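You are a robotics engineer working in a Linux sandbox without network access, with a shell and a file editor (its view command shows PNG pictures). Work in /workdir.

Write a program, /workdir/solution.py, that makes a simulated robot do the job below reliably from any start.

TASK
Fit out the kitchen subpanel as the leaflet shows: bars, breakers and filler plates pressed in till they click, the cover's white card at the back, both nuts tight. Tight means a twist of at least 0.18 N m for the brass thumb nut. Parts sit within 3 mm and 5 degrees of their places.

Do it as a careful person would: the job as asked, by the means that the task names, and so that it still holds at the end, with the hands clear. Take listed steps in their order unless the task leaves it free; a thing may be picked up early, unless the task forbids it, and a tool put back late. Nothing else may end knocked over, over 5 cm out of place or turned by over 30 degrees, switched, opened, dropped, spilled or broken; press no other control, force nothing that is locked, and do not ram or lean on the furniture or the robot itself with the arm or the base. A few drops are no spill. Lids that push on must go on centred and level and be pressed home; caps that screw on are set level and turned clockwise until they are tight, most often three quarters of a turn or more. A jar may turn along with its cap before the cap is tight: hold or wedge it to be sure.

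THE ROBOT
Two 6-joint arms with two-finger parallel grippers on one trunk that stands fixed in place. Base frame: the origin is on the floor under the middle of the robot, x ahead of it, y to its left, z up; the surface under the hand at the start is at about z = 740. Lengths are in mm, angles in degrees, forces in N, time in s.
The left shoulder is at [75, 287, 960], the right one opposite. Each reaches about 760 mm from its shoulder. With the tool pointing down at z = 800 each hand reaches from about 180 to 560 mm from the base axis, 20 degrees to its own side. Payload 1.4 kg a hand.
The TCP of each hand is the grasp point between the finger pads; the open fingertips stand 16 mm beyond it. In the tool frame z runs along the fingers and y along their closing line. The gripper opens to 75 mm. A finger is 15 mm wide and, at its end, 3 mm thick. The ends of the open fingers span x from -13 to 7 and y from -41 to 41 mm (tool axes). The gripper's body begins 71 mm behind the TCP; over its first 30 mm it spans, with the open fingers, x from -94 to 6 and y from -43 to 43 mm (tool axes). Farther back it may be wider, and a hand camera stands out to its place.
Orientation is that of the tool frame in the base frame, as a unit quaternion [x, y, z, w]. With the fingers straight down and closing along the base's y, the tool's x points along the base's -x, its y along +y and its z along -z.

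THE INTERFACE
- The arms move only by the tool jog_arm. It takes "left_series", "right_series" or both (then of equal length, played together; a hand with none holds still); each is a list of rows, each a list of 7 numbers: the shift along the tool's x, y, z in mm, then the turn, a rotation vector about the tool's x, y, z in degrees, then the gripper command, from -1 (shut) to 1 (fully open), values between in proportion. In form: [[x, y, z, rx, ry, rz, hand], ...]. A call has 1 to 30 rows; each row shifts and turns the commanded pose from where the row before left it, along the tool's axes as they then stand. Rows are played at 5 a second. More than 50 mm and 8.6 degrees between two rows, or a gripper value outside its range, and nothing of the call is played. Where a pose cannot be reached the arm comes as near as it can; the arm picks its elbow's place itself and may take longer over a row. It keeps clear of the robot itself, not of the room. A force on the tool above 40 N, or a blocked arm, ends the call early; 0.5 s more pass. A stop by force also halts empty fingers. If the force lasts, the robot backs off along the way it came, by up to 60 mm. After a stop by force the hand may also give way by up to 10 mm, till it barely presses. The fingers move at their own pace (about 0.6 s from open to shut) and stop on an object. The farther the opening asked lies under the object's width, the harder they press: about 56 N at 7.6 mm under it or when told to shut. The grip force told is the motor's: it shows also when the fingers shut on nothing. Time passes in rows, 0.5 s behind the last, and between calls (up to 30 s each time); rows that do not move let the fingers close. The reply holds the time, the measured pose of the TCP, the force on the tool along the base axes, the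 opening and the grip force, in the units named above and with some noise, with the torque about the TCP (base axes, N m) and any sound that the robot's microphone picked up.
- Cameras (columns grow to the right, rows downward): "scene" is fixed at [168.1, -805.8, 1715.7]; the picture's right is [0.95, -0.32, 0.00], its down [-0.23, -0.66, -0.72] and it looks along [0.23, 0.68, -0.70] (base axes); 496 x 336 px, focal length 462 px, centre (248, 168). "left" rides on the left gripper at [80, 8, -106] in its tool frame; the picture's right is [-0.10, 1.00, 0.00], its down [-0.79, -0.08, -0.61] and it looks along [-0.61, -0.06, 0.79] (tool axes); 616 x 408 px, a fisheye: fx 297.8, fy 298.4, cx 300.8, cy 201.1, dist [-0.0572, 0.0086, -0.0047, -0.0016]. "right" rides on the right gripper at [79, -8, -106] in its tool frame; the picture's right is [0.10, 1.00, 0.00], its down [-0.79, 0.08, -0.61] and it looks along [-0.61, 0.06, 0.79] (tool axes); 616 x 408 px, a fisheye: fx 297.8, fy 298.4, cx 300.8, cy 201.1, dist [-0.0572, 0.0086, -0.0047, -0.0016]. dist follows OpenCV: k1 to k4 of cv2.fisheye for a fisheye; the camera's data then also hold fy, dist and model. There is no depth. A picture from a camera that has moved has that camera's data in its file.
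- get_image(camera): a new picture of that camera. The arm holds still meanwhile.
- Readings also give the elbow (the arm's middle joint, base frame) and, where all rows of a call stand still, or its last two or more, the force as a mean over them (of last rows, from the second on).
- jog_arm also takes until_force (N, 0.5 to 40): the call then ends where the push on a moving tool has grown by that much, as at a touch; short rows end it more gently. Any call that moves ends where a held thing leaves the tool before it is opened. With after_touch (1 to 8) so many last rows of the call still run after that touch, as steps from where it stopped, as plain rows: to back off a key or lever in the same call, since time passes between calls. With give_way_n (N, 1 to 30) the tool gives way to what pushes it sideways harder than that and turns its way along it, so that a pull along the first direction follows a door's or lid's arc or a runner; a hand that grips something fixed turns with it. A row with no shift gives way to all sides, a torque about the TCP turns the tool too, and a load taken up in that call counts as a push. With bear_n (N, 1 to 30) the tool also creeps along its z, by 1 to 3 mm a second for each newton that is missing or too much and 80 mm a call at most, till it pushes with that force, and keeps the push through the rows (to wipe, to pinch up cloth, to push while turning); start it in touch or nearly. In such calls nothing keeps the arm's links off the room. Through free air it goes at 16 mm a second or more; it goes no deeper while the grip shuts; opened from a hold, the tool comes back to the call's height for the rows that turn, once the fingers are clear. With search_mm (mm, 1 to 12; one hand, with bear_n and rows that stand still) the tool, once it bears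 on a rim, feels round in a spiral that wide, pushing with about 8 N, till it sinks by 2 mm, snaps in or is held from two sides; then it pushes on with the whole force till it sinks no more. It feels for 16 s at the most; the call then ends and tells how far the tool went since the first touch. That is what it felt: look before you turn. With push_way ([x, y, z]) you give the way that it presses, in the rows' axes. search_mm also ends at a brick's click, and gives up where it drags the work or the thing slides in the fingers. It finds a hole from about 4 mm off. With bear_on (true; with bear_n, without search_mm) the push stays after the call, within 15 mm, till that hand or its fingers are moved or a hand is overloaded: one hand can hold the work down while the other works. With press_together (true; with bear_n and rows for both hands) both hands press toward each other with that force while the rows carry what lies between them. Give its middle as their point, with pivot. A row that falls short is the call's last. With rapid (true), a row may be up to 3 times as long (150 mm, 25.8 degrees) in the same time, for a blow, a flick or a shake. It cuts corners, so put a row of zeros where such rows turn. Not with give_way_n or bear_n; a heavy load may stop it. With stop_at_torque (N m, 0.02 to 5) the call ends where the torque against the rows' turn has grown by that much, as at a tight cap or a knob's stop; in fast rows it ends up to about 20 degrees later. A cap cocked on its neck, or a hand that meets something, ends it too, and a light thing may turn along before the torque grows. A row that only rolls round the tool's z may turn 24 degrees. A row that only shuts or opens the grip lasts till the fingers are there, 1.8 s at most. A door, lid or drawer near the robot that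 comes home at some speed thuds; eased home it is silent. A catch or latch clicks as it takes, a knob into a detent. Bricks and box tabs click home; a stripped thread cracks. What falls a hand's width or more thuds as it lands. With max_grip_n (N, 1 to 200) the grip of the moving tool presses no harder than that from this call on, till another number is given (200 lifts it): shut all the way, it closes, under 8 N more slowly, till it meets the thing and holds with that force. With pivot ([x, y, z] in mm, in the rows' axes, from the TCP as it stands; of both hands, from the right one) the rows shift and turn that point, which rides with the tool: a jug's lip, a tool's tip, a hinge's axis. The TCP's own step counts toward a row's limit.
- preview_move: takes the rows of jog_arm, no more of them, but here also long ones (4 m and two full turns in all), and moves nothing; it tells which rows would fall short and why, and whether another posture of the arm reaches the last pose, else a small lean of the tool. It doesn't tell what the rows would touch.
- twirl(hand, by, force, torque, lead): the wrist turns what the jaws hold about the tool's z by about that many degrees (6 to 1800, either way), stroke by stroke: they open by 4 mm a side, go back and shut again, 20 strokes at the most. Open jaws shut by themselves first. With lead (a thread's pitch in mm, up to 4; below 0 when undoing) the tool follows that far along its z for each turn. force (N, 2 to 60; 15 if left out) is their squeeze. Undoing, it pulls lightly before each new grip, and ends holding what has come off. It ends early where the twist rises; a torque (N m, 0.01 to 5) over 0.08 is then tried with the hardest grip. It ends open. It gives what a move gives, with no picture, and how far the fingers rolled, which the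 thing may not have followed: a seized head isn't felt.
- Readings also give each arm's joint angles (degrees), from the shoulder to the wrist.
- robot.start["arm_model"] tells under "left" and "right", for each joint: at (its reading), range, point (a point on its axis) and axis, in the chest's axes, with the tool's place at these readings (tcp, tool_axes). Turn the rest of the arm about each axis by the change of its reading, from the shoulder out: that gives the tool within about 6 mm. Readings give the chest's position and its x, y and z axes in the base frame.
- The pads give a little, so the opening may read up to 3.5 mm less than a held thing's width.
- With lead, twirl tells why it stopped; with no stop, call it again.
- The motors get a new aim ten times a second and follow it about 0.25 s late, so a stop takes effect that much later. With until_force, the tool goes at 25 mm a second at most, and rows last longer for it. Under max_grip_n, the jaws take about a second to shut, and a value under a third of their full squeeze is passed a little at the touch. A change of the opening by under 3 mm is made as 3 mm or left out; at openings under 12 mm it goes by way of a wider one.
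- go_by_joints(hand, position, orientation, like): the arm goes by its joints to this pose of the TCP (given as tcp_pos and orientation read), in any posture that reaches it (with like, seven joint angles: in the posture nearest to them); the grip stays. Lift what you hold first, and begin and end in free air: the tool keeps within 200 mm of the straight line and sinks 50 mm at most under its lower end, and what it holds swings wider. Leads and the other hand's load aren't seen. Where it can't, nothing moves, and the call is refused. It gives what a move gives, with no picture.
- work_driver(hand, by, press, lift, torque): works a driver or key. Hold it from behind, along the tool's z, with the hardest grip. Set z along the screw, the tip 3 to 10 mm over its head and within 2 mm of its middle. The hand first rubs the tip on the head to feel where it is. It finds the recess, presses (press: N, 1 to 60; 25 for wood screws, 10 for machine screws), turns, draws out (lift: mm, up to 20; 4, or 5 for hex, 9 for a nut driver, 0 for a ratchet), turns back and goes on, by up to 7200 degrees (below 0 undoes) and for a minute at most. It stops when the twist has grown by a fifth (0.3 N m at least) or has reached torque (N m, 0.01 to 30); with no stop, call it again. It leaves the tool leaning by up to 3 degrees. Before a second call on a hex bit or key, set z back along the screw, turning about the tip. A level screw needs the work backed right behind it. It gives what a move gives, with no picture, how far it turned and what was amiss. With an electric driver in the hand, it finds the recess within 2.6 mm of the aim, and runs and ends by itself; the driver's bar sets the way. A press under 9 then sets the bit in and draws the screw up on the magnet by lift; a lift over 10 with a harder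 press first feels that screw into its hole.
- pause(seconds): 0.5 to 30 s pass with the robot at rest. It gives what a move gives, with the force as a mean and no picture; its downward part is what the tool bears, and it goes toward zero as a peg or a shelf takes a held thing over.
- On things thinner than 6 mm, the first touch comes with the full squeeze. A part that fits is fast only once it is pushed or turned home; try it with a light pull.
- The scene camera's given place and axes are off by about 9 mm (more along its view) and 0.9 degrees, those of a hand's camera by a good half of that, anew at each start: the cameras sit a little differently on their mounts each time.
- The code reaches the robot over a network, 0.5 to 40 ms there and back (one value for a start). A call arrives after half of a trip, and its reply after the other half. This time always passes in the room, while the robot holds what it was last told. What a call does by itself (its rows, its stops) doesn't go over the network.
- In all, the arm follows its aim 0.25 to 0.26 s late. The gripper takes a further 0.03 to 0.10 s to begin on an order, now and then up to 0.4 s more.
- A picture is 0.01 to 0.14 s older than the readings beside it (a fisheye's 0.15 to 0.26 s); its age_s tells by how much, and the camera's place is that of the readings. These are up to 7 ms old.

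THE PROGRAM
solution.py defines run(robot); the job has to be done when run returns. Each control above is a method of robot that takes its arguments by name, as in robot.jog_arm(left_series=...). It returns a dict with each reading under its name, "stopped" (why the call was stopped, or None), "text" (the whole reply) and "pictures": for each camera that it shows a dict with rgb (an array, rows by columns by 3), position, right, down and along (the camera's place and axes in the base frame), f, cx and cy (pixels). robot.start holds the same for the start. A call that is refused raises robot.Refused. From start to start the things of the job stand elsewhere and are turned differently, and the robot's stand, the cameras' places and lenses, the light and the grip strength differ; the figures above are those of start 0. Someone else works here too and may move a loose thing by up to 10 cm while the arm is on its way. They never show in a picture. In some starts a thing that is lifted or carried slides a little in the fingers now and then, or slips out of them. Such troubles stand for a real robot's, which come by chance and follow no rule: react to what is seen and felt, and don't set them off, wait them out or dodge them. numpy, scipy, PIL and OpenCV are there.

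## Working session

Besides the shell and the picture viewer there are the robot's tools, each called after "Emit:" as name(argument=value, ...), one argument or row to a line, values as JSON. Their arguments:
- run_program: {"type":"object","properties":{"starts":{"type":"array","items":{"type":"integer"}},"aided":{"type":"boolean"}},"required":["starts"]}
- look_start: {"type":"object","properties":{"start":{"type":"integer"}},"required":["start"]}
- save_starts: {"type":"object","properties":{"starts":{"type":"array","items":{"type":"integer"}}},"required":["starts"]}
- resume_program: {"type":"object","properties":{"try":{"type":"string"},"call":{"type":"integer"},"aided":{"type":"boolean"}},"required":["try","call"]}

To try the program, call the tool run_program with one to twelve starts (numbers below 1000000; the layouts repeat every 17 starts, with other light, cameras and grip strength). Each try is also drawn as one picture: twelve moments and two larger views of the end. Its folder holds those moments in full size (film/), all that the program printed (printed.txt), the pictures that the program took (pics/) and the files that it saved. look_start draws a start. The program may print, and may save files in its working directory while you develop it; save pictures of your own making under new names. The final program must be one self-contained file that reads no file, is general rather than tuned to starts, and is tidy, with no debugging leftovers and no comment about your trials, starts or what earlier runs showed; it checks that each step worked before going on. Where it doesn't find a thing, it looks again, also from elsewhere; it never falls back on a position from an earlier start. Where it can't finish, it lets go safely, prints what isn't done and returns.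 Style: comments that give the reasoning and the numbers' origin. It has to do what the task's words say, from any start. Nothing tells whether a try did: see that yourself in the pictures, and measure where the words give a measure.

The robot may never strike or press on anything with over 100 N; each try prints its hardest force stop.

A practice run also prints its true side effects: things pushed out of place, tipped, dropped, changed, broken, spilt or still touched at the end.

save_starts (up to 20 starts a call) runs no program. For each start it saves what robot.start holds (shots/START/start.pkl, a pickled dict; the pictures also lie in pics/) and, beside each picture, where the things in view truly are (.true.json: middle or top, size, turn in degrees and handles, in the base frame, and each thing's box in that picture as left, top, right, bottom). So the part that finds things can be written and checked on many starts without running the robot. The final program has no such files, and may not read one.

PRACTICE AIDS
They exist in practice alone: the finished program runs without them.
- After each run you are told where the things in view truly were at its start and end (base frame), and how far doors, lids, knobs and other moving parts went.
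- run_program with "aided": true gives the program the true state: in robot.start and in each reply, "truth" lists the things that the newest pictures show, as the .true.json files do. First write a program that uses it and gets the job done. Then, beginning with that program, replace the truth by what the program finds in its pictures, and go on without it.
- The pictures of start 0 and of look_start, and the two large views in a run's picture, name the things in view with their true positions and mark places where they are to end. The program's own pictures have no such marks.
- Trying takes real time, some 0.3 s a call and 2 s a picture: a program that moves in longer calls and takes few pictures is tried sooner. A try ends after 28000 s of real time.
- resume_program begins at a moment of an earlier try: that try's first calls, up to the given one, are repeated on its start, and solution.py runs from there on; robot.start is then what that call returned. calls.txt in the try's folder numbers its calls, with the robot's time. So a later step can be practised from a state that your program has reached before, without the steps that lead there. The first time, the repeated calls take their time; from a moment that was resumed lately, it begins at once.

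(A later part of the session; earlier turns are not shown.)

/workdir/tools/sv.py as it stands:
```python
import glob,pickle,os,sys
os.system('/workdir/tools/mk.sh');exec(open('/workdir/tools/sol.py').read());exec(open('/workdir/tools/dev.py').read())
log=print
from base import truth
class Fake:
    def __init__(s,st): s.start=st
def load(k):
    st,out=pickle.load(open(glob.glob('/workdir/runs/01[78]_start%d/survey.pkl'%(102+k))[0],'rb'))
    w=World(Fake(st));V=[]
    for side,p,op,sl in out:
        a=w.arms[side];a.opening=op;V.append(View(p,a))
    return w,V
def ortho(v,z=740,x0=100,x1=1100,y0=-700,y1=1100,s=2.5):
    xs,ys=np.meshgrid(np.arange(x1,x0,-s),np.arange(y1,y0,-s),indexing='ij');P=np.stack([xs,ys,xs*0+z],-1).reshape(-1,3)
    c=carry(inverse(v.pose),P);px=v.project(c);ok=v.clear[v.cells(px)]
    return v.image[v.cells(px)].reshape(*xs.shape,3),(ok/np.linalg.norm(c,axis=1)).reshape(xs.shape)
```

```bash
cd /workdir; cat src/85*.py src/90*.py
```

```text
# ---------------------------------------------------------------------------------------------
# Moving about, looking for things, taking and leaving them
# ---------------------------------------------------------------------------------------------

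CRUISE = 850.0  # the lowest point of hand and load travels this high; the tallest parts stand up to 822
# The left hand's views of the bench, mirrored for the right: heading and distance from the shoulder, roll, lean.
SURVEY = [(-45, 330, 0, 5), (-35, 370, 80, 20), (-20, 420, 0, -20), (-10, 300, 0, 5), (-15, 370, -80, 20),
          (20, 370, 80, 20), (30, 330, 0, 5)]


def posture(arm, direction, distance, roll=0, lean=0, height=0):
    side = SIDES[arm.side]
    return arm.base @ turn(Z, side * direction) @ shift(distance, 0, height) @ turn(Z, side * roll) @ turn(Y, lean) @ DOWN


class Handler(World):
    def __init__(self, robot):
        super().__init__(robot)
        self.active = set(self.arms.values())  # the arms that are not parked
        self.sought = set()  # lost things that have been looked for in vain

    # ----- free moves

    def raised(self, arm, tool):
        return arm.drawn_in(shift(z=max(CRUISE - carry(tool, arm.outline())[:, Z].min(), 0)) @ tool)

    def rise(self, arm):
        top = self.raised(arm, arm.pose)
        lift = top[Z, 3] - arm.pose[Z, 3]
        if lift > 12:
            arm.follow([shift(z=0.4 * lift) @ arm.pose, top])

    def swing(self, arm, tool):
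        """Go up, and over to above this pose, by the first of ever wider detours that is clear."""
        self.rise(arm)
        terrain, outline = Terrain([thing for thing in self.known() if thing.root is not arm.held]), arm.outline()[::3]
        ends, routes = [arm.pose, self.raised(arm, tool)], []
        for up, back in ((0, 0), (50, 0), (40, 70), (100, 70), (60, 140), (60, -60)):
            vias = [shift(*back * unit(arm.base[:2, 3] - end[:2, 3]), up) @ end for end in ends if up]
            angles = arm.swing_angles(vias + ends[1:], 25 if arm.held is self.cover else 44)
            clear = terrain.clearance(carry(arm.rough_poses(angles), outline), terrain.WIDE)
            routes.append((min(clear.min() - min(clear[0], clear[-1], 20) + 5, 0), angles))
            if routes[-1][0] == 0:
                break
        path = tool_pose(arm.base, max(routes, key=lambda route: route[0])[1])
        arm.play([*path[1:], *4 * [path[-1]]])  # after a long swing the arm needs a second to settle

    def park(self, arm):
        if arm in self.active:
            self.swing(arm, posture(arm, 30, 260))
            self.active.discard(arm)

    def travel(self, arm, tool):
        for other in self.active - {arm}:
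            self.park(other)
        self.active.add(arm)
        self.swing(arm, tool)

    # ----- finding things

    def tour(self, arm, scatter=0.0):
        views, random = [], np.random.default_rng(round(10 * scatter))
        for values in SURVEY[:: -1 if arm not in self.active else 1]:
            self.travel(arm, posture(arm, *values + scatter * random.uniform(-1, 1, 4) * (10, 30, 25, 10), -40 * scatter))
            views.append(arm.picture())
        return views

    def survey(self):
        """Look over the whole bench with both hands, and again from other places while anything is missing."""
        for scatter in (0, 0.7, 1):
            views = []
            for arm in self.arms.values():
                if not arm.held:
                    views += self.tour(arm, scatter)
                    if arm.mount is arm.given_mount:
                        arm.find_mount(views[-4:])
            if self.enclosure.local is None:
                self.locate_first(views)
            for thing in self.things:
                if thing in self.lost and self.enclosure.local is not None:
                    self.find_in(thing, views)
            if not self.lost - {self.carrier, *self.named("leaflet")} and (scatter or not self.lost):
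                break
        self.sought = set(self.lost)

    def find_in(self, thing, views):
        if thing is self.carrier and self.locate_carrier(views):
            return True
        floors = (0, BOARD) if thing.local is None else (0, BOARD, BOARD, RIM)  # what was dropped may lie on the panel
        return self.locate(thing, views, TABLE + np.array(floors))

    def views_of(self, point):
        """Three views of a place from about 300 mm. A loaded hand keeps its bearing, so as not to swing the load."""
        arm, views = self.nearest_arm(point), []
        out = point - arm.base[:3, 3]
        if arm.held:
            tools = [turn(Z, angle) @ inverse(arm.base) @ self.raised(arm, arm.pose) for angle in (0, 10, -10)]
            tools = [shift(z=50) @ arm.base @ tool for tool in tools]
        else:
            lean = np.clip((np.linalg.norm(out[:2]) - 480) / 7, 0, 30)
            tools = turn(Z, heading(out)) @ turn(Y, -lean) @ turn(Z, [-60, 0, 60]) @ DOWN
            tools = shift(*point[:2], TABLE) @ tools @ shift(40, 0, -180)
        for tool in tools:
            self.travel(arm, tool)
            self.look(arm, 400)
            views.append(self.view)
        return views

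    def nearest_arm(self, point):
        return min(self.arms.values(), key=lambda arm: (not arm.held, np.linalg.norm(point - arm.base[:3, 3])))

    def recover(self):
        """Find what has newly been lost: near where it was last, else anywhere on the bench."""
        self.sought &= self.lost
        for thing in self.known():
            if thing in self.lost - self.sought:
                views = self.views_of(thing.middle)
                for other in self.known():
                    if other in self.lost:
                        self.find_in(other, views)
        if self.lost - self.sought - {self.carrier, *self.named("leaflet")}:
            self.survey()
        self.sought = set(self.lost)

    def check(self, arm, needed):
        """Look, and give up the present step if the thing that it needs has been moved."""
        self.look(arm)
        if needed in self.lost:
            raise Setback(f"the {needed.name} isn't where it was")

    # ----- taking and leaving

    def descend(self, arm, tool, clear, needed=None):
        """From above down to the pose that the function gives for a height of 0. The aim is mended where all is clear."""
        for height in clear + np.array([8, 4, 0]):
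            arm.line(tool(height))
            self.check(arm, needed)
            if np.linalg.norm((arm.pose - tool(height))[:2, 3]) < 3:
                break
        arm.line(tool(5))
        arm.line(tool(0))
        if arm.home_in(tool(0), 1.6, 2) > 5:
            raise Setback("the hand didn't get down")

    def take(self, thing, hop):
        """Pick the thing up. Gives False, with nothing touched, if a close look shows that the plan has to change."""
        arm, planned = hop.arm, thing.pose
        self.rise(arm)
        arm.set_opening(hop.opening, wait=False)
        self.travel(arm, planned @ hop.approach)
        self.belief.loosen(thing, thing.sliding(1.0))
        self.look(arm)
        if not thing.kind.large:
            self.reconsider(thing)
            self.settle(thing)
        if self.lost - self.sought or np.greater(gap(planned @ hop.approach, thing.pose @ hop.approach), (6, 8)).any():
            return False
        depth = carry(thing.pose, thing.shape.corners)[:, Z].max() - carry(thing.pose @ hop.approach, (0, 0, FINGER_TIP))[Z]
        self.descend(arm, lambda height: shift(z=height) @ thing.pose @ hop.approach, depth + 6, thing)
        # Closing, the pads centre the part and lay it along them; in their own plane it stays as it was.
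        step = step_of(inverse(arm.pose) @ thing.pose @ hop.grasp, (0, 0, 10)) * (1, 0, 1, 0, 1, 0)
        skew = gap(hop.grasp, hop.approach)[1]
        arm.set_opening(0)
        width = arm.opening
        if width < 4 or abs(width + 0.3 - hop.width) > 3.5 + skew:
            self.belief.loosen(thing, thing.sliding(3))
            arm.set_opening(hop.opening)
            raise Setback(f"the fingers closed to {width:.0f} mm on the {thing.name}, not {hop.width:.0f}")
        arm.held, arm.taken_at, thing.as_gripped = thing, arm.pose, None
        thing.put(nudge(step, (0, 0, 10)) @ inverse(hop.grasp), arm, spread(skew / 6, skew / 4))
        self.belief.loosen(thing, thing.sliding(2 if thing.kind.large else 0.9))
        self.rise(arm)
        self.look(arm)
        if skew > 5 or self.fit(self.view, thing, thing.pose, thing.sliding(0.5)).match < 0.35:
            self.reconsider(thing)
            thing.as_gripped = thing.local
        return True

    def let_go(self, arm, parent=None):
        thing, arm.held = arm.held, None
        thing.hand_over(parent, spread(1, np.degrees(1.5 / thing.shape.radius)))
        arm.set_opening(arm.opening + GAPE)

    def set_down(self, arm, spot):
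        thing = arm.held
        self.travel(arm, spot @ inverse(thing.local))
        self.look(arm)
        self.descend(arm, lambda height: shift(z=height - 1) @ spot @ inverse(thing.local), 16)
        self.let_go(arm)
        arm.line(arm.pose @ shift(z=-20))
        self.rise(arm)
        self.look(arm)
        if thing in self.lost and not thing.kind.large:
            self.reconsider(thing)
        self.settle(thing)

    def put_back(self, arm):
        """Leave the held part where it was taken. Should it have turned in the hand, the soft arm gives way."""
        self.travel(arm, arm.taken_at)
        arm.line(shift(z=25) @ arm.taken_at)
        arm.follow([shift(z=-2) @ arm.taken_at], 6)
        arm.press(0)
        self.lost.add(arm.held)
        self.let_go(arm)
        self.rise(arm)


# ---------------------------------------------------------------------------------------------
# The job
# ---------------------------------------------------------------------------------------------

# A part's place in the enclosure's frame, and heights over it (mm): where the part is clear of its
# neighbours, where it is 4 mm clear of its own pins, stab or studs, and where it rests once it has found them.
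Seat = collections.namedtuple("Seat", "name pose clear hover rests clicks")
COVER_TOP = RIM + 2.5
BREAKER_SLOTS = {1.5: "black", 3: "red", 4: "red", 5: "yellow", 7: "blue", 8: "green", 9: "blue"}  # as the leaflet shows
FILLER_SLOTS = (6, 10)
NUT_RESTS = 5.5  # height at which a nut meets its stud's thread, whose pitch is 1 mm


def leaflet_steps(way):
    """The seats, step by step; way (1 or -1) is the direction in which the row of breakers grows."""
    def slot(number, height):
        return shift((number - 5.5) * SLOT_PITCH, 0, height)

    return [
        [Seat("neutral bar", shift(0, 66, 4), 26, 12, 1.3, True), Seat("ground bar", shift(0, -66, 4), 26, 12, 1.3, True)],
        [Seat(BREAKER_SLOTS[number] + " breaker", slot(number, 8.5), 72, 13, 1.3, True)
         for number in sorted(BREAKER_SLOTS)[::way]],
        [Seat("cover", shift(z=RIM), 34, 20, 0, False)],
        [Seat("nut", shift(*k * STUD, COVER_TOP), 31, 17, NUT_RESTS, False) for k in (-1, 1)],
        [Seat("filler", slot(number, COVER_TOP - 7), 32, 18, 1.3, True) for number in FILLER_SLOTS],
    ]


class Fitter(Handler):
    def offset(self, thing, place):
        """How far a part's middle is to the side of and above where it would be at a place in the enclosure."""
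        off = carry(inverse(self.enclosure.pose) @ thing.pose, thing.shape.middle) - carry(place, thing.shape.middle)
        return np.linalg.norm(off[:2]), off[Z]

    def over(self, arm, place, height, aside=0):
        """The tool's pose that holds the part so high over its place."""
        return self.enclosure.pose @ shift(aside, 0, height) @ place @ inverse(arm.held.local)

    def line_up(self, arm, place, hover):
        """Come down in stairs, correcting at each: friction lets a small move land true only while the arm keeps sinking."""
        for slack in np.linspace(1.2, 2.0, 7):  # mm and degrees; the parts' lead-ins take 2 mm
            height = self.offset(arm.held, place)[1]
            if height < hover + 1:
                height = hover + 22
                arm.line(self.over(arm, place, height))
            height = np.clip(height - 4, hover - 1, hover + 9)
            arm.line(self.over(arm, place, height))
            self.check(arm, self.panel)
            if self.offset(arm.held, place)[0] < slack and gap(arm.pose, self.over(arm, place, height))[1] < slack + 0.3:
                return

    def insert(self, arm, seat, place):
        """Set the held part on its seat. A light push lets its lead-in find the way; only then comes the firm one."""
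        thing, hover = arm.held, seat.hover
        # Breakers stand 1.4 mm apart. One comes down 4 mm away from its neighbour; between two, it is lined up over them.
        apart = [other.local[X, 3] - place[X, 3] for other in self.named("breaker") if other.parent is self.enclosure]
        sides = [np.sign(x) for x in apart if abs(x) < 30 and seat.name.endswith("breaker")]
        aside, hover = -4 * sum(sides), 62 if len(sides) == 2 else seat.hover
        self.travel(arm, self.over(arm, place, seat.clear, aside))
        self.check(arm, self.panel)
        arm.line(self.over(arm, place, seat.clear, aside))
        self.check(arm, self.panel)
        if aside:
            arm.home_in(self.over(arm, place, seat.clear - 4, aside), 2.5, 1)
            arm.line(self.over(arm, place, hover + 12, aside))
            self.check(arm, self.panel)
        arm.clicked = False
        # What is seen may be a millimetre off, so further tries aim a little to each side.
        for x, y in ((0, 0), (0, 0), (1.3, 0), (-1.3, 0), (0, 1.3), (0, -1.3)):
            aim = shift(x, y) @ place
            self.line_up(arm, aim, hover)
            arm.follow([self.over(arm, aim, seat.rests - 10)], 8)  # 10 mm too deep makes a push of about 4 N
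            self.belief.loosen(self.panel, self.panel.sliding(0.3))
            self.check(arm, self.panel)
            aside, height = self.offset(thing, place)
            for force in (24, 31) if seat.clicks and aside < 3 and height < seat.rests + 6 else (0,):  # clips take up to 25 N
                arm.press(0 if arm.clicked else force)
                self.belief.loosen(self.panel, self.panel.sliding(force / 30))
                if arm.clicked:
                    break
            if arm.clicked if seat.clicks else aside < 3 and height < seat.rests + 4:
                return self.leave_seated(arm, seat, place)
            arm.line(shift(z=hover + 18 - height) @ arm.pose)
        return False

    def leave_seated(self, arm, seat, place):
        """Let go and look. A click vouches for a part; any other counts as loose again unless it is seen to sit."""
        thing = arm.held
        self.let_go(arm, self.enclosure)
        place = place @ shift(z=0 if seat.clicks else seat.rests)
        thing.put(place, self.enclosure, spread(0.4, np.degrees(0.5 / thing.shape.radius)))
        arm.line(shift(z=30) @ arm.pose)
        self.rise(arm)
        fit = self.look(arm)[thing]
        if not seat.clicks and fit.size > 20 and fit.match < 0.35:
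            thing.hand_over(None, thing.sliding(3))
            self.lost.add(thing)
        return True

    def longest_stroke(self, nut):
        """The arm, and the tool's poses round a nut (in the enclosure's frame), that turn it the farthest clockwise."""
        terrain, yaws, options = Terrain(self.known(nut)), np.arange(360, 0, -7.5), []
        table = grasps("nut")
        for grasp in table.pose[(table.family == 0) & (table.pose[:, Z, Z] < -0.6)]:
            tools = shift(*nut.local[:2, 3], COVER_TOP) @ turn(Z, yaws) @ grasp
            free = terrain.crowding(self.enclosure.pose @ tools, np.full(len(yaws), 25.2), np.full(len(yaws), 25.2 + GAPE), 3) < np.inf
            for arm in self.arms.values():
                fine = free & (strain(arm, self.enclosure.pose @ tools, NUT_RESTS, 2.5) < np.inf)
                runs = np.cumprod([np.roll(fine, -k) for k in range(len(yaws) - 1)], 0).sum(0)
                options.append((runs.max() + 10 * -grasp[Z, Z] - grasp[Z, 3] / 3, arm, np.roll(tools, -runs.argmax(), 0)[:runs.max()]))
        _, arm, tools = max(options, key=lambda option: option[0] if len(option[2]) > 3 else -99)
        if len(tools) <= 3:
            raise Setback("a stud is out of reach")
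        return arm, tools[:28]

    def tighten(self, nut):
        """Turn it stroke by stroke till it is down on the cover and the twist has grown to 0.3 N m."""
        arm, stroke = self.longest_stroke(nut)

        def tools(lift=0):
            return list(self.enclosure.pose @ shift(z=lift + max(nut.local[Z, 3] - COVER_TOP, 0)) @ stroke)

        self.rise(arm)
        arm.set_opening(25 + GAPE, wait=False)
        self.travel(arm, tools()[0])
        self.check(arm, self.panel)
        self.descend(arm, lambda height: tools(height)[0], 18, self.panel)
        stops = 0
        for _ in range(int(3600 / (7.5 * (len(stroke) - 1))) + 4):  # six turns bring it down; ten are allowed
            arm.set_opening(0)
            if abs(arm.opening - 24.7) > 3:
                arm.set_opening(25 + GAPE)
                raise Setback("the fingers didn't close on the nut as expected")
            stops = 0 if arm.follow(tools()[1:], may_stop=True, stop_at_torque=0.3) else stops + 1
            arm.set_opening(25 + GAPE)
            reached = np.argmin([gap(arm.pose, tool)[1] for tool in tools()])
            nut.local = shift(z=-min(7.5 * reached / 360, max(nut.local[Z, 3] - COVER_TOP, 0))) @ nut.local
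            self.belief.loosen(nut, spread([0, 0, 0.3], 0))
            self.belief.loosen(self.panel, self.panel.sliding(0.5))
            self.check(arm, self.panel)
            # One stop may be a snag. Tight is what stops the next stroke too, within its first 60 degrees.
            if stops > 1 and reached <= 8 and nut.local[Z, 3] < COVER_TOP + 2:
                return
            arm.follow(tools()[reached::-1])
            arm.home_in(tools()[0], 2, 1)
        raise Setback("the nut doesn't get tight")

    def next_hop(self, thing, seat, failures):
        router = Router(self, thing, failures)
        hop = router.first_hop(self.enclosure.pose @ seat.pose @ thing.kind.sameness, seat.clear - 14)
        if hop is None and thing.name.endswith("bar") and thing.pose[Z, Z] < 0.5:
            hop = router.righting_hop()
        return hop

    def advance(self, thing, seat, hop, failures):
        """Do the next half of a hop: take the part, or bring it. A grasp that fails gets dearer for the next plan."""
        arm = hop.arm
        if thing.parent is None:
            failures[arm, hop.family] += 1
            failures[arm, hop.family] -= 1 if not self.take(thing, hop) else 0.7
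            failures[arm, -1] = 0
        elif hop.final:
            places = seat.pose @ thing.kind.sameness
            if not self.insert(arm, seat, min(places, key=lambda place: gap(self.enclosure.pose @ place, hop.target)[1])):
                failures[arm, -1] = 1
                raise Setback("it doesn't go home")
        else:
            self.set_down(arm, hop.target)

    def choose_part(self, seat, failures):
        """The part for a seat, with its next hop: the one in hand, else the nearest loose one that can be brought."""
        held = [arm.held for arm in self.arms.values() if arm.held]
        loose = [thing for thing in self.named(seat.name) if thing.parent is None and thing not in self.lost]
        for thing in held or sorted(loose, key=lambda thing: np.linalg.norm(thing.middle - self.enclosure.middle)):
            if hop := self.next_hop(thing, seat, failures):
                return thing, hop
        for thing in held:
            self.put_back(thing.parent)
        for thing in () if held else loose:  # perhaps it was misjudged from afar
            self.lost.add(thing)
            self.find_in(thing, self.views_of(thing.middle))
        if not loose + held:
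            self.survey()
        raise Setback("no way to bring it to its place")

    def install(self, seat, patience):
        """Tells whether the seat got its part within so many setbacks."""
        failures, thing = collections.Counter(), None
        for _ in range(30):
            try:
                if self.panel in self.lost or not any(arm.held for arm in self.arms.values()):
                    self.recover()
                if self.panel in self.lost:
                    self.sought.discard(self.panel)
                    patience -= 3
                    raise Setback("the panel isn't found")
                if thing is None or thing.parent is not self.enclosure:
                    thing, hop = self.choose_part(seat, failures)
                    self.advance(thing, seat, hop, failures)
                if thing.parent is self.enclosure:
                    if seat.name == "nut":
                        self.tighten(thing)
                    if seat.name == "cover":
                        thing.hand_over(None, 0)
                        self.enclosure.hand_over(thing, 0)
                    return True
            except Setback as setback:
                print(f"{seat.name}: {setback}")
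                self.note_drops()
                patience -= 1
                if patience < 0:
                    break
        self.empty_hands()
        return False

    def note_drops(self):
        for arm in self.arms.values():
            if arm.held and arm.opening < 4:
                self.lost.add(arm.held)
                self.let_go(arm)

    def empty_hands(self):
        for arm in self.arms.values():
            for _ in range(3):
                try:
                    if arm.held:
                        self.put_back(arm)
                except Setback:
                    self.note_drops()

    def work(self):
        """Gives the seats that are left empty. Within a step the order is free, so a part that is hemmed in may wait."""
        self.survey()
        if self.enclosure in self.lost:
            return sum(leaflet_steps(1), [])
        outward = self.enclosure.middle - self.nearest_arm(self.enclosure.middle).base[:3, 3]
        steps = leaflet_steps(1 if outward[:2] @ self.enclosure.pose[:2, X] > 0 else -1)
        while steps:
            for patience in (3, 6):
                steps[0] = [seat for seat in steps[0] if not self.install(seat, patience)]
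            if steps[0]:
                break
            steps.pop(0)
        return sum(steps, [])


def run(robot):
    fitter = Fitter(robot)
    missing = fitter.work()
    for arm in fitter.arms.values():
        fitter.park(arm)
    print("Not done: " + ", ".join(seat.name for seat in missing) if missing else "The subpanel is fitted out.")
```

```bash
cd /workdir; cat tools/trace.py; cat tools/dev.py; cat tools/ed.py; ls tools runs | head -150
```

```text
# ---- dev tracing, checkpoints
CAP=1250
class Counted:
    truth=None
    def __init__(s,robot): s.r,s.n,s.start,s.Refused,s.last,s.pics=robot,0,robot.start,robot.Refused,robot.start,0
    def __getattr__(s,k):
        if k.startswith('_') or k=='r': raise AttributeError(k)
        def call(**kw):
            if s.n>CAP: log('CAP');raise SystemExit
            s.n+=1;rep=getattr(s.r,k)(**kw)
            if rep.get('truth'): s.truth=rep['truth']
            if k!='get_image':
                s.last=rep;x=[l for l in rep['text'].split('\n') if 'heard' in l or 'short' in l or 'reach' in l]
                if x or rep['stopped']: log('      ! %d'%s.n,rep['stopped'] or '',' '.join(x)[:200])
            return rep
        return call
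def _ids():
    d={id(k):('KINDS[%r]'%n) for n,k in KINDS.items()};d.update({id(k.shape):('KINDS[%r].shape'%n) for n,k in KINDS.items()});return d
class _P(pickle.Pickler):
    def persistent_id(s,o):
        if isinstance(o,Counted): return 'robot'
        if isinstance(o,View): return 'None'
        if id(o) in s.ids: return s.ids[id(o)]
        if isinstance(o,type) and globals().get(o.__name__) is o and o.__module__==__name__: return o.__name__
def checkpoint(w,tag):
    with open('ck_%04d_%s.pkl'%(w.robot.n,tag.replace(' ','')),'wb') as f: p=_P(f);p.ids=_ids();p.dump(w)
def restore(path,robot):
    class U(pickle.Unpickler):
        def persistent_load(s,i): return robot if i=='robot' else eval(i)
    if robot: robot.n=int(path.split('ck_')[1].split('_')[0])
    return U(open(path,'rb')).load()
W=[None]
def stamp(): r=W[0].robot;return '[%d t%.0f c%.0f]'%(r.n,r.last['t'],time.process_time())
def wrap(cls,name,pre=None,post=None):
    f=getattr(cls,name)
    def g(s,*a,**k):
        x=pre(s,*a,**k) if pre else None
        r=f(s,*a,**k)
        if post: post(s,x,r,*a,**k)
        return r
    setattr(cls,name,g)
def force(a): return np.array(a.robot.last[a.side+'_ft_force'])
PLACE=[None]
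def post_look(w,x,f,arm,*a):
    s=' '.join('%s:%d/%d'%(th.name[:3],100*q.match,q.size) for th,q in f.items() if q.size>15 and (q.match<.5 or th is arm.held or th is w.enclosure))
    h=''
    if arm.held: h='hand'+str(s6(x[1]@arm.held.local@shift(*arm.held.shape.middle)))
    if arm.held and PLACE[0] is not None: h+=' rel'+str(s6(inverse(w.enclosure.pose@PLACE[0])@arm.held.pose,arm.held.shape.middle))+' F'+str(force(arm).round())
    tr=w.robot.truth
    if tr and arm.held and PLACE[0] is not None:
        tr=tr['things'] if isinstance(tr,dict) else tr
        e=[t for t in tr if tname(t['name'])=='enclosure'];c=[t for t in tr if tname(t['name'])==arm.held.name]
        if e and c:
            E=shift(*e[0]['centre'][:2],740)@turn(Z,e[0]['yaw']);c=min(c,key=lambda t:np.linalg.norm(t['centre']-arm.held.middle))
            h+=' TRUE'+str(carry(inverse(E),np.array(c['centre']))-carry(PLACE[0],arm.held.shape.middle))+' %s/%s'%((c['yaw']-e[0]['yaw']+90)%180-90,c['tilt'])
    log('    look %d'%w.robot.n,arm.side[0],'d%.1f/%.1f'%gap(x[0],arm.pose),s[:100],h)
    if DRAW: cv2.imwrite('o%04d.jpg'%w.robot.n,draw(w,w.view))
    else: cv2.imwrite('o%04d.jpg'%w.robot.n,w.view.image[...,::-1])
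DRAW=os.path.exists('/workdir/v/DRAW')
wrap(World,'look',lambda w,arm,*a:(arm.pose,arm.held and inverse(arm.held.local@shift(*arm.held.shape.middle)),checkpoint(w,'look')),post_look)
def where(t): return '%s %s yaw%.0f tilt%.0f'%(t.name,t.middle.round(),heading(t.pose[:3,0]),180-tl(t.pose)) if t.local is not None else t.name+' ?'
wrap(World,'choose',None,lambda w,x,r,th,*a:log('   choose',r,where(th)))
wrap(World,'follow',None,lambda w,x,r,th:r and log('    follow',th.name))
wrap(World,'reconsider',lambda w,th:th.pose,lambda w,x,r,th:(gap(x,th.pose)[0]>0.01 or th in w.lost) and log('    reconsider',th in w.lost,where(th),'by %.0f/%.0f'%gap(x,th.pose,th.shape.middle)))
wrap(Router,'first_hop',lambda r,*a:time.process_time(),lambda r,x,h,*a:log('  plan %.1fs'%(time.process_time()-x),where(r.thing),h and '%s fam%d tilt%.0f>%.0f skew%.0f %s'%(h.arm.side,h.family,tl(r.thing.pose@h.approach),tl(h.target@h.grasp),gap(h.grasp,h.approach)[1],'FINAL' if h.final else str(h.target[:3,3].round())+' up%.1f'%h.target[2,2])))
wrap(Handler,'take',lambda w,th,h:log('  take',stamp()),lambda w,x,r,th,h:log('  took',r,'w%.1f/%.1f'%(h.arm.opening,h.width),r and s6(th.local@h.grasp,(0,0,10))))
wrap(Handler,'descend',None,lambda w,x,r,arm,tool,*a:log('    down',s6(inverse(tool(0))@arm.pose),force(arm).round()))
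wrap(Handler,'set_down',lambda w,a,s:(log('  set_down',stamp()),a.held)[1],lambda w,x,r,a,s:log('  lies',where(x),s6(inverse(s)@x.pose,x.shape.middle)))
wrap(Handler,'recover',lambda w:w.lost-w.sought and (log(' RECOVER',stamp(),[t.name for t in w.lost]),checkpoint(w,'lost')))
wrap(Handler,'survey',lambda w:log(' SURVEY',stamp()),lambda w,x,r:log(' surveyed',stamp(),[t.name for t in w.lost],[(a.errors[:6],np.degrees(a.errors[BASE][3:5])) for a in w.arms.values()]))
wrap(Arm,'press',lambda a,f:a.pose,lambda a,x,r,f:log('    press',f,'moved',(a.pose-x)[:3,3],force(a).round(),a.clicked))
wrap(Arm,'doubt_more',lambda a:log('    RETAKE'))
wrap(Handler,'put_back',lambda w,a:log('  PUT BACK',stamp()))
_ins=Fitter.insert
def ins(w,arm,seat,place):
    log('  insert',stamp(),'tilt%.0f'%tl(w.enclosure.pose@place@inverse(arm.held.local)));checkpoint(w,'held');PLACE[0]=place
    try: return _ins(w,arm,seat,place)
    finally: PLACE[0]=None
Fitter.insert=ins
wrap(Fitter,'install',lambda w,s,p:(log('INSTALL',s.name,stamp(),'%dMB'%(resource.getrusage(0).ru_maxrss/1024)),checkpoint(w,s.name)),lambda w,x,r,s,p:r or log('FAILED',s.name))
wrap(Fitter,'longest_stroke',lambda w,n:checkpoint(w,'turn'),lambda w,x,r,n:log('  stroke',r[0].side,len(r[1]),'tilt%.0f z%.1f'%(tl(r[1][0]),r[1][0][2,3]-COVER_TOP)))
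_fol=Arm.follow
def fol(a,poses,*x,**k):
    r=_fol(a,poses,*x,**k)
    if 'stop_at_torque' in k:
        n=min(W[0].named('nut'),key=lambda t:np.linalg.norm(t.middle-a.pose[:3,3]))
        log('    turned',r,'h%.1f'%(n.local[2,3]-COVER_TOP),'left %.0f'%gap(a.pose,poses[-1])[1],'off',(a.pose-poses[-1])[:3,3],force(a).round(),'Tz%.2f'%a.robot.last[a.side+'_torque'][2],a.opening)
    return r
Arm.follow=fol
_si=Setback.__init__
def si(s,m): log(' SETBACK',stamp(),m);_si(s,m)
Setback.__init__=si
_run=run;_init=Fitter.__init__
def init(w,robot):
    if RESUME:
        old=restore(RESUME,robot);w.__dict__.update(old.__dict__)
    else: _init(w,robot)
    W[0]=w
Fitter.__init__=init
RESUME=None
def run(robot):
    try: _run(Counted(robot));log('END',stamp(),[(a.errors[:6],np.degrees(a.errors[BASE][3:5])) for a in W[0].arms.values()])
    except Exception: log(traceback.format_exc());raise
import sys,os,pickle,time,traceback,resource
sys.path.insert(0,'/workdir/tools')
np.set_printoptions(precision=1,suppress=True,linewidth=190)
TN={'subpanel enclosure':'enclosure','subpanel cover':'cover','breaker carrier':'carrier','black double breaker':'black breaker','white neutral bar':'neutral bar','green ground bar':'ground bar','white filler plate':'filler','brass thumb nut':'nut'}
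def tname(n): return TN.get(n,n.replace(' single',''))
_log=None
def log(*a):
    global _log
    if _log is None: _log=open('log.txt','a')
    print(*a,file=_log,flush=True)
def draw(w,view,z=2,things=None,fits=None):
    im=cv2.resize(view.image[...,::-1],None,fx=z,fy=z,interpolation=cv2.INTER_CUBIC)
    im=(255*(np.clip(im,0,255)/255.)**.8).astype(np.uint8);cam=inverse(view.pose)
    B={t:Body(t.shape,cam@t.pose) for t in w.found()}
    for t in things or w.found():
        e=Edges(view,B[t],[b for o,b in B.items() if o is not t]+view.fingers(),3000)
        for x,y in np.rint((e.pixels+.5)*z-.5).astype(int): im[y:y+(z+1)//2,x:x+(z+1)//2]=(255,0,255)
    return im
def s6(T,about=(0,0,0)):
    d=step_of(T,np.array(about,float));d[3:]*=57.3;return d
def tl(T): return np.degrees(np.arccos(np.clip(-T[2,2],-1,1)))
# tiny edit helper: ed(file).rep(old,new).between(start,end,new).save()
class ed:
    def __init__(s,n):
        import glob;s.p=glob.glob('/workdir/src/%s*.py'%n)[0] if n[0].isdigit() else '/workdir/tools/'+n;s.t=open(s.p).read()
    def rep(s,a,b,n=1):
        assert s.t.count(a)>=1 and (n==0 or s.t.count(a)==n),(s.t.count(a),a);s.t=s.t.replace(a,b);return s
    def between(s,a,b,new):
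        i=s.t.index(a);j=s.t.index(b,i+1) if b else len(s.t);s.t=s.t[:i]+new+s.t[j:];return s
    def save(s): open(s.p,'w').write(s.t)
runs:
002_start6
003_start8
004_start9
005_start2
005_start5
006_start5
007_start10
008_start10
009_start10
009_start27
010_start10
010_start27
011_start10
011_start27
012_start10
013_start10
014_start10
015_start10
016_start10
017_start102
017_start103
017_start104
017_start105
017_start106
017_start107
017_start108
017_start109
017_start110
018_start111
018_start112
018_start113
018_start114
018_start115
018_start116
018_start117
018_start118
019_start112
020_start103
020_start107
021_start1
021_start5
022_start1
022_start5
023_start5
024_start1
025_start1
025_start5
026_start1
027_start0
027_start1
027_start2
027_start3
027_start4
027_start6
027_start7
027_start8
028_start0

tools:
__pycache__
an.py
armfit.py
armfit2.py
ba.py
base.py
col0.py
col1.py
col2.py
crops.py
dev.py
dev0.py
dev_old.py
ed.py
eng.py
finger.py
fit0.py
kin0.py
leaf.py
mk.sh
mkd.sh
mkx.sh
models.py
mont.py
pp.sh
rect.py
rp.py
sol.py
sv.py
t1.py
t10.py
t11.py
t12.py
t13.py
t14.py
t15.py
t16.py
t17.py
t18.py
t19.py
t2.py
t20.py
t21.py
t22.py
t23.py
t24.py
t25.py
t26.py
t27.py
t3.py
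t30.py
t31.py
t32.py
t33.py
t4.py
t40.py
t41.py
t42.py
t43.py
t44.py
t45.py
t46.py
t47.py
t48.py
t49.py
t5.py
t50.py
t51.py
t6.py
t7.py
t8.py
t9.py
trace.py
x1.py
x10.py
x11.py
x12.py
x2.py
x3.py
x4.py
x5.py
x6.py
x7.py
x8.py
x9.py
```

```bash
cd /workdir; cat tools/t16.py tools/pp.sh; cat tools/x12.py 2>/dev/null || ls *.py
```

```text
exec(open('sv.py').read())
def world(k):
    st,out=pickle.load(open(glob.glob('/workdir/runs/01[78]_start%d/survey.pkl'%(102+k))[0],'rb'))
    w=World(Fake(st));tr=truth(k);w.lost=set()
    for th,(n,P) in zip(w.things,pickle.load(open('../v/det%d.pkl'%k,'rb'))): th.local=P
    for th in w.things:
        c=[t for t in tr if tname(t['name'])==th.name]
        if c and not(k==5 and th.name=='filler'):
            t=min(c,key=lambda t:np.linalg.norm(t['centre']-th.middle));d=t['centre']-th.middle
            if th.pose[2,2]<.9 and abs(d[2])<2.5: d[2]=0
            th.local=shift(*d)@th.local
    for th in w.things:
        if th.kind.large: th.local=shift(*th.pose[:2,3],TABLE)@turn(Z,heading(th.pose[:3,0]))
        else:
            if k==5 and th.name=='filler' and th.pose[2,2]<.5: th.local=shift(0,-55,0)@w.named('filler')[0].local
            if th.pose[2,2]>.94:
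                z=min((740,749),key=lambda z:abs(th.pose[2,3]-z));th.local=shift(*th.pose[:2,3],z)@turn(Z,heading(th.pose[:3,0]))
    return w
SL=lambda i:shift((i-5.5)*19,0,8.5)
def job(w):
    E=w.enclosure;out=(E.pose[:2,3]-w.arms['left'].base[:2,3])@E.pose[:2,0]>0
    B=[('black breaker',SL(1.5)),('red breaker',SL(3)),('red breaker',SL(4)),('yellow breaker',SL(5)),('blue breaker',SL(7)),('green breaker',SL(8)),('blue breaker',SL(9))]
    J=[('neutral bar',shift(0,66,4),25),('ground bar',shift(0,-66,4),25)]+[(n,p,55) for n,p in (B if out else B[::-1])]
    return J+[('cover',shift(z=RIM),25),('nut',shift(*STUD,RIM+2.5),25),('nut',shift(*-STUD,RIM+2.5),25),('filler',shift(9.5,0,51),20),('filler',shift(85.5,0,51),20)]
if __name__=='__main__':
  for k in map(int,sys.argv[1:]):
    w=world(k);E=w.enclosure;t0=time.time();print('== layout',k);hops=0
    for name,S,rise in job(w):
        th=min((t for t in w.named(name) if t.parent is None),key=lambda t:np.linalg.norm(t.middle-E.middle));s='%-8s'%name[:8];t1=time.time()
        for n in range(6):
            r=Router(w,th,collections.Counter());h=r.first_hop(E.pose@S@th.kind.sameness,rise);up=0
            if not h and 'bar' in name and th.pose[2,2]<.5: h=r.righting_hop();s+=' RIGHT';up=1
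            if not h: s+=' NOPLAN';break
            tl=lambda T:np.degrees(np.arccos(-T[2,2]))
            s+=' %s%d[t%d>%d%s]'%(h.arm.side[0].upper(),h.family,tl(th.pose@h.approach),tl(h.target@h.grasp),' sk%d'%gap(h.grasp,h.approach)[1] if gap(h.grasp,h.approach)[0]>0.01 else '');hops+=1
            th.local=h.target
            if up and h.target[2,2]>.8: th.local=shift(*h.target[:2,3],h.target[2,3]-4.5)@turn(Z,heading(h.target[:3,0]))
            if h.final: break
            s+='(%d,%d,%d)'%tuple(th.pose[:3,3])
        th.local,th.parent=S,E
        print(s,'%.1fs'%(time.time()-t1),flush=True)
    print('hops',hops,'%.0fs'%(time.time()-t0))
(timeout 550 python3 t16.py 0 1 2 3 4 5 6 7 8 > ../v/p1.txt 2>&1) & sleep 2; timeout 550 python3 t16.py 9 10 11 12 13 14 15 16 > ../v/p2.txt 2>&1; wait

def _run(robot):
    w=Fitter(robot);arm=w.arms['left'];base=arm.base
    def J(): return np.array(robot.last['left_joint angles'])
    def rep(tag):
        r=robot.last;log('%-8s'%tag,'t%.1f'%r['t'],'J',J(),'ik',arm.angles,'aim-read',joint_angles(base,arm.aim)-arm.angles,'F',np.array(r['left_ft_force']),r['stopped'] or '')
    def go(q,mm=25,still=2):
        T=tool_pose(base,np.array(q,float));arm.play(between(arm.read,T,mm,7.6)+[T]*still,may_stop=True)
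    log(robot.start['arm_model']['left'])
    for k,(a,b) in enumerate([((-32,60,-50,-17,19,88),(-31,70,-68.4,-9,19,88)),((-32,60,-50,-17,19,88),(-31,67,-63,-11,19,88)),((-32,60,-50,-17,19,88),(-31,64,-56,-15,19,88)),
              ((-32,52,-51,-11,22,88),(-32,67,-61,-16,21,87)),((-32,52,-50,-62,-22,-37),(-32,64,-53,-72,-23,-36)),((-32,52,-50,-62,-22,-37),(-32,68,-60,-72,-23,-36)),((-32,52,-50,-62,-22,-37),(-32,72,-68,-72,-23,-36)),
              ((-32,52,-50,-12,0,0),(-32,66,-68,-8,0,0)),((-32,52,-50,-30,0,0),(-32,68,-68,-30,0,0))]):
        log('--',a,b);go(a,still=5);rep('start');go(b);rep('end')
        for n in range(4): arm.wait(1);rep('wait')
    go((-32,30,-10,-30,0,0))
```

```bash
cd /workdir; cat tools/t51.py; cd tools; python3 t51.py cover ../runs/027_start*/log.txt | cut -c1-200 | head -90
```

```text
# landings per insert: pre/post offsets
import sys,re
for f in sys.argv[2:]:
    L=open(f).read().split('\n');name=''
    for i,l in enumerate(L):
        if l.startswith('INSTALL'): name=l[8:l.index('[')].strip()
        if sys.argv[1] not in name: continue
        if l.startswith('  insert'): print(f.split('/')[1][4:],name,l.strip())
        if l.startswith('    press') and 'rel' in ''.join(L[i-2:i]) :
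            looks=[x for x in L[max(i-8,0):i] if ' rel[' in x][-2:]
            if len(looks)<2: continue
            g=lambda x:'%s T%s'%(re.sub(r'\s+',' ',x[x.index('rel')+3:x.index('] F')+1]),re.sub(r'\s+',' ',x[x.index('TRUE')+4:]) if 'TRUE' in x else '')
            print('    ',g(looks[0]),'->',g(looks[1]),l.split()[1],l.split()[-1])
 cover insert [396 t644 c170] tilt12
     [-0.7 0.5 29.3 0.2 0.2 0.3] T[-1.1 0.9 28.5] 0.0/0 -> [-0. 0.1 1.1 0.1 0.4 -0.1] T[-1.1 0.9 -0.5] 0.0/0 0 False
 cover insert [296 t459 c135] tilt3
     [ 0.8 -0.4 28.7 -0.1 -0.5 -0.1] T[-0.1 -1. 27.5] 0.0/1 -> [-0.4 -0.5 1.2 -0.2 -0. 0.1] T[-1. 0.1 0.5] 0.0/0 0 False
 cover insert [763 t1189 c257] tilt4
     [-0.5 0.6 28.2 0.1 -0. -0.1] T[-0.5 0.9 27.5] 0.0/0 -> [-0.4 0.1 0.5 -0.1 -0. -0.1] T[-1.4 0.4 -0.5] 0.0/0 0 False
 cover insert [542 t828 c192] tilt11
     [ 1. -0.1 29.2 0.1 -0.1 -0. ] T[ 1. -0.1 27.5] 0.0/0 -> [ 0.5 -0.8 0.8 -0.4 -0.1 -0. ] T[ 0.9 -1.1 -0.5] 0.0/0 0 False
 cover insert [667 t1051 c246] tilt9
     [-0.3 0.3 29.2 0.1 0.4 0.1] T[ 0.1 1. 27.5] 0.0/1 -> [ 3.2 -2. 17. -2.9 -2.1 0.1] T[ 3.8 -1.5 15.5] 0.0/3 0 False
 cover insert [692 t1090 c260] tilt10
     [ 0.4 -0.9 29.5 0.1 0.1 -0. ] T[ 2. -0.2 27.5] 0.0/1 -> [ 2.9 -1.7 17.2 -3.7 -2.6 -0.3] T[ 3.8 -1.5 15.5] 0.0/4 0 False
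     [ 1.5 -1.1 28.9 -0.3 -0.2 -0.1] T[ 3. -0.4 27.5] 0.0/0 -> [ 3.1 -1.3 17.1 -2.4 -1.6 -0.1] T[ 4. -0.5 15.5] 0.0/2 0 False
     [ 2.1 -0.7 29.7 0.4 -0.2 -0.1] T[ 4.1 0.5 27.5] 0.0/1 -> [ 4.9 -0.9 21.4 0.5 -0.9 -0.9] T[ 4.8 -1.6 20.5] -1.0/1 0 False
     [-1.7 1.1 26.2 0. -0.1 0.3] T[ 0.2 2. 23.5] 0.0/1 -> [ 3. -1.4 17.2 -2.7 -1.8 0. ] T[ 4. -0.5 15.5] 0.0/3 0 False
     [-0.4 2.5 28.2 0.1 0.3 0.6] T[ 1.5 3.8 26.5] 0.0/1 -> [ 2.7 2.4 17.2 -3.8 -2.5 0.5] T[ 4.5 3.5 15.5] 0.0/4 0 False
     [-0. -2.2 22.4 0. 0.4 -0.5] T[ 1.9 -1.2 20.5] -1.0/1 -> [ 1.6 -1.2 14.8 -4. -2.1 -0.2] T[ 4. -0.5 15.5] 0.0/4 0 False
 cover insert [788 t1224 c302] tilt10
     [-0.1 -0.5 27.9 -0. 0.1 0. ] T[-0.1 -1. 27.5] 0.0/0 -> [ 3.8 -1.5 16.6 -3.7 -2.5 0. ] T[ 3.8 -1.5 15.5] 0.0/4 0 False
     [-0.6 0.1 18.2 -0.2 -0.1 -0.2] T[ 0. 0. 17.5] 0.0/0 -> [ 0.9 -1. 9.2 2.8 -1.5 -0.2] T[ 0.9 -1.1 8.5] 0.0/3 0 False
     [ 1.8 1. 31. 0. 0.2 0.4] T[ 2.1 0.7 29.5] 0.0/0 -> [ 4.7 -0.9 20.9 -0.1 -0.6 -0.7] T[ 5. -0.6 20.5] -1.0/0 0 False
     [-2.2 -0.2 21.7 -0.1 -0.1 0. ] T[-2. 0.2 20.5] 0.0/0 -> [ 0.7 -0.9 1.1 -0.4 -0.4 -0.1] T[ 0.9 -1.1 0.5] 0.0/0 0 False
 cover insert [443 t665 c164] tilt10
     [ 1. -0.3 25.8 -0.1 -0.2 -0.1] T[ 2.2 -0.6 24.5] 0.0/0 -> [ 4.1 1.8 16. -3.3 -2.6 -0.3] T[ 3.5 1. 15.5] 0.0/4 0 False
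     [ 0.4 -0.8 19.3 0.3 0.2 -0.4] T[ 1.5 -1.3 18.5] 0.0/1 -> [ 0.2 0.3 1.1 -0.2 -0.4 -0. ] T[ 0.7 0.8 -0.5] 0.0/0 0 False
```

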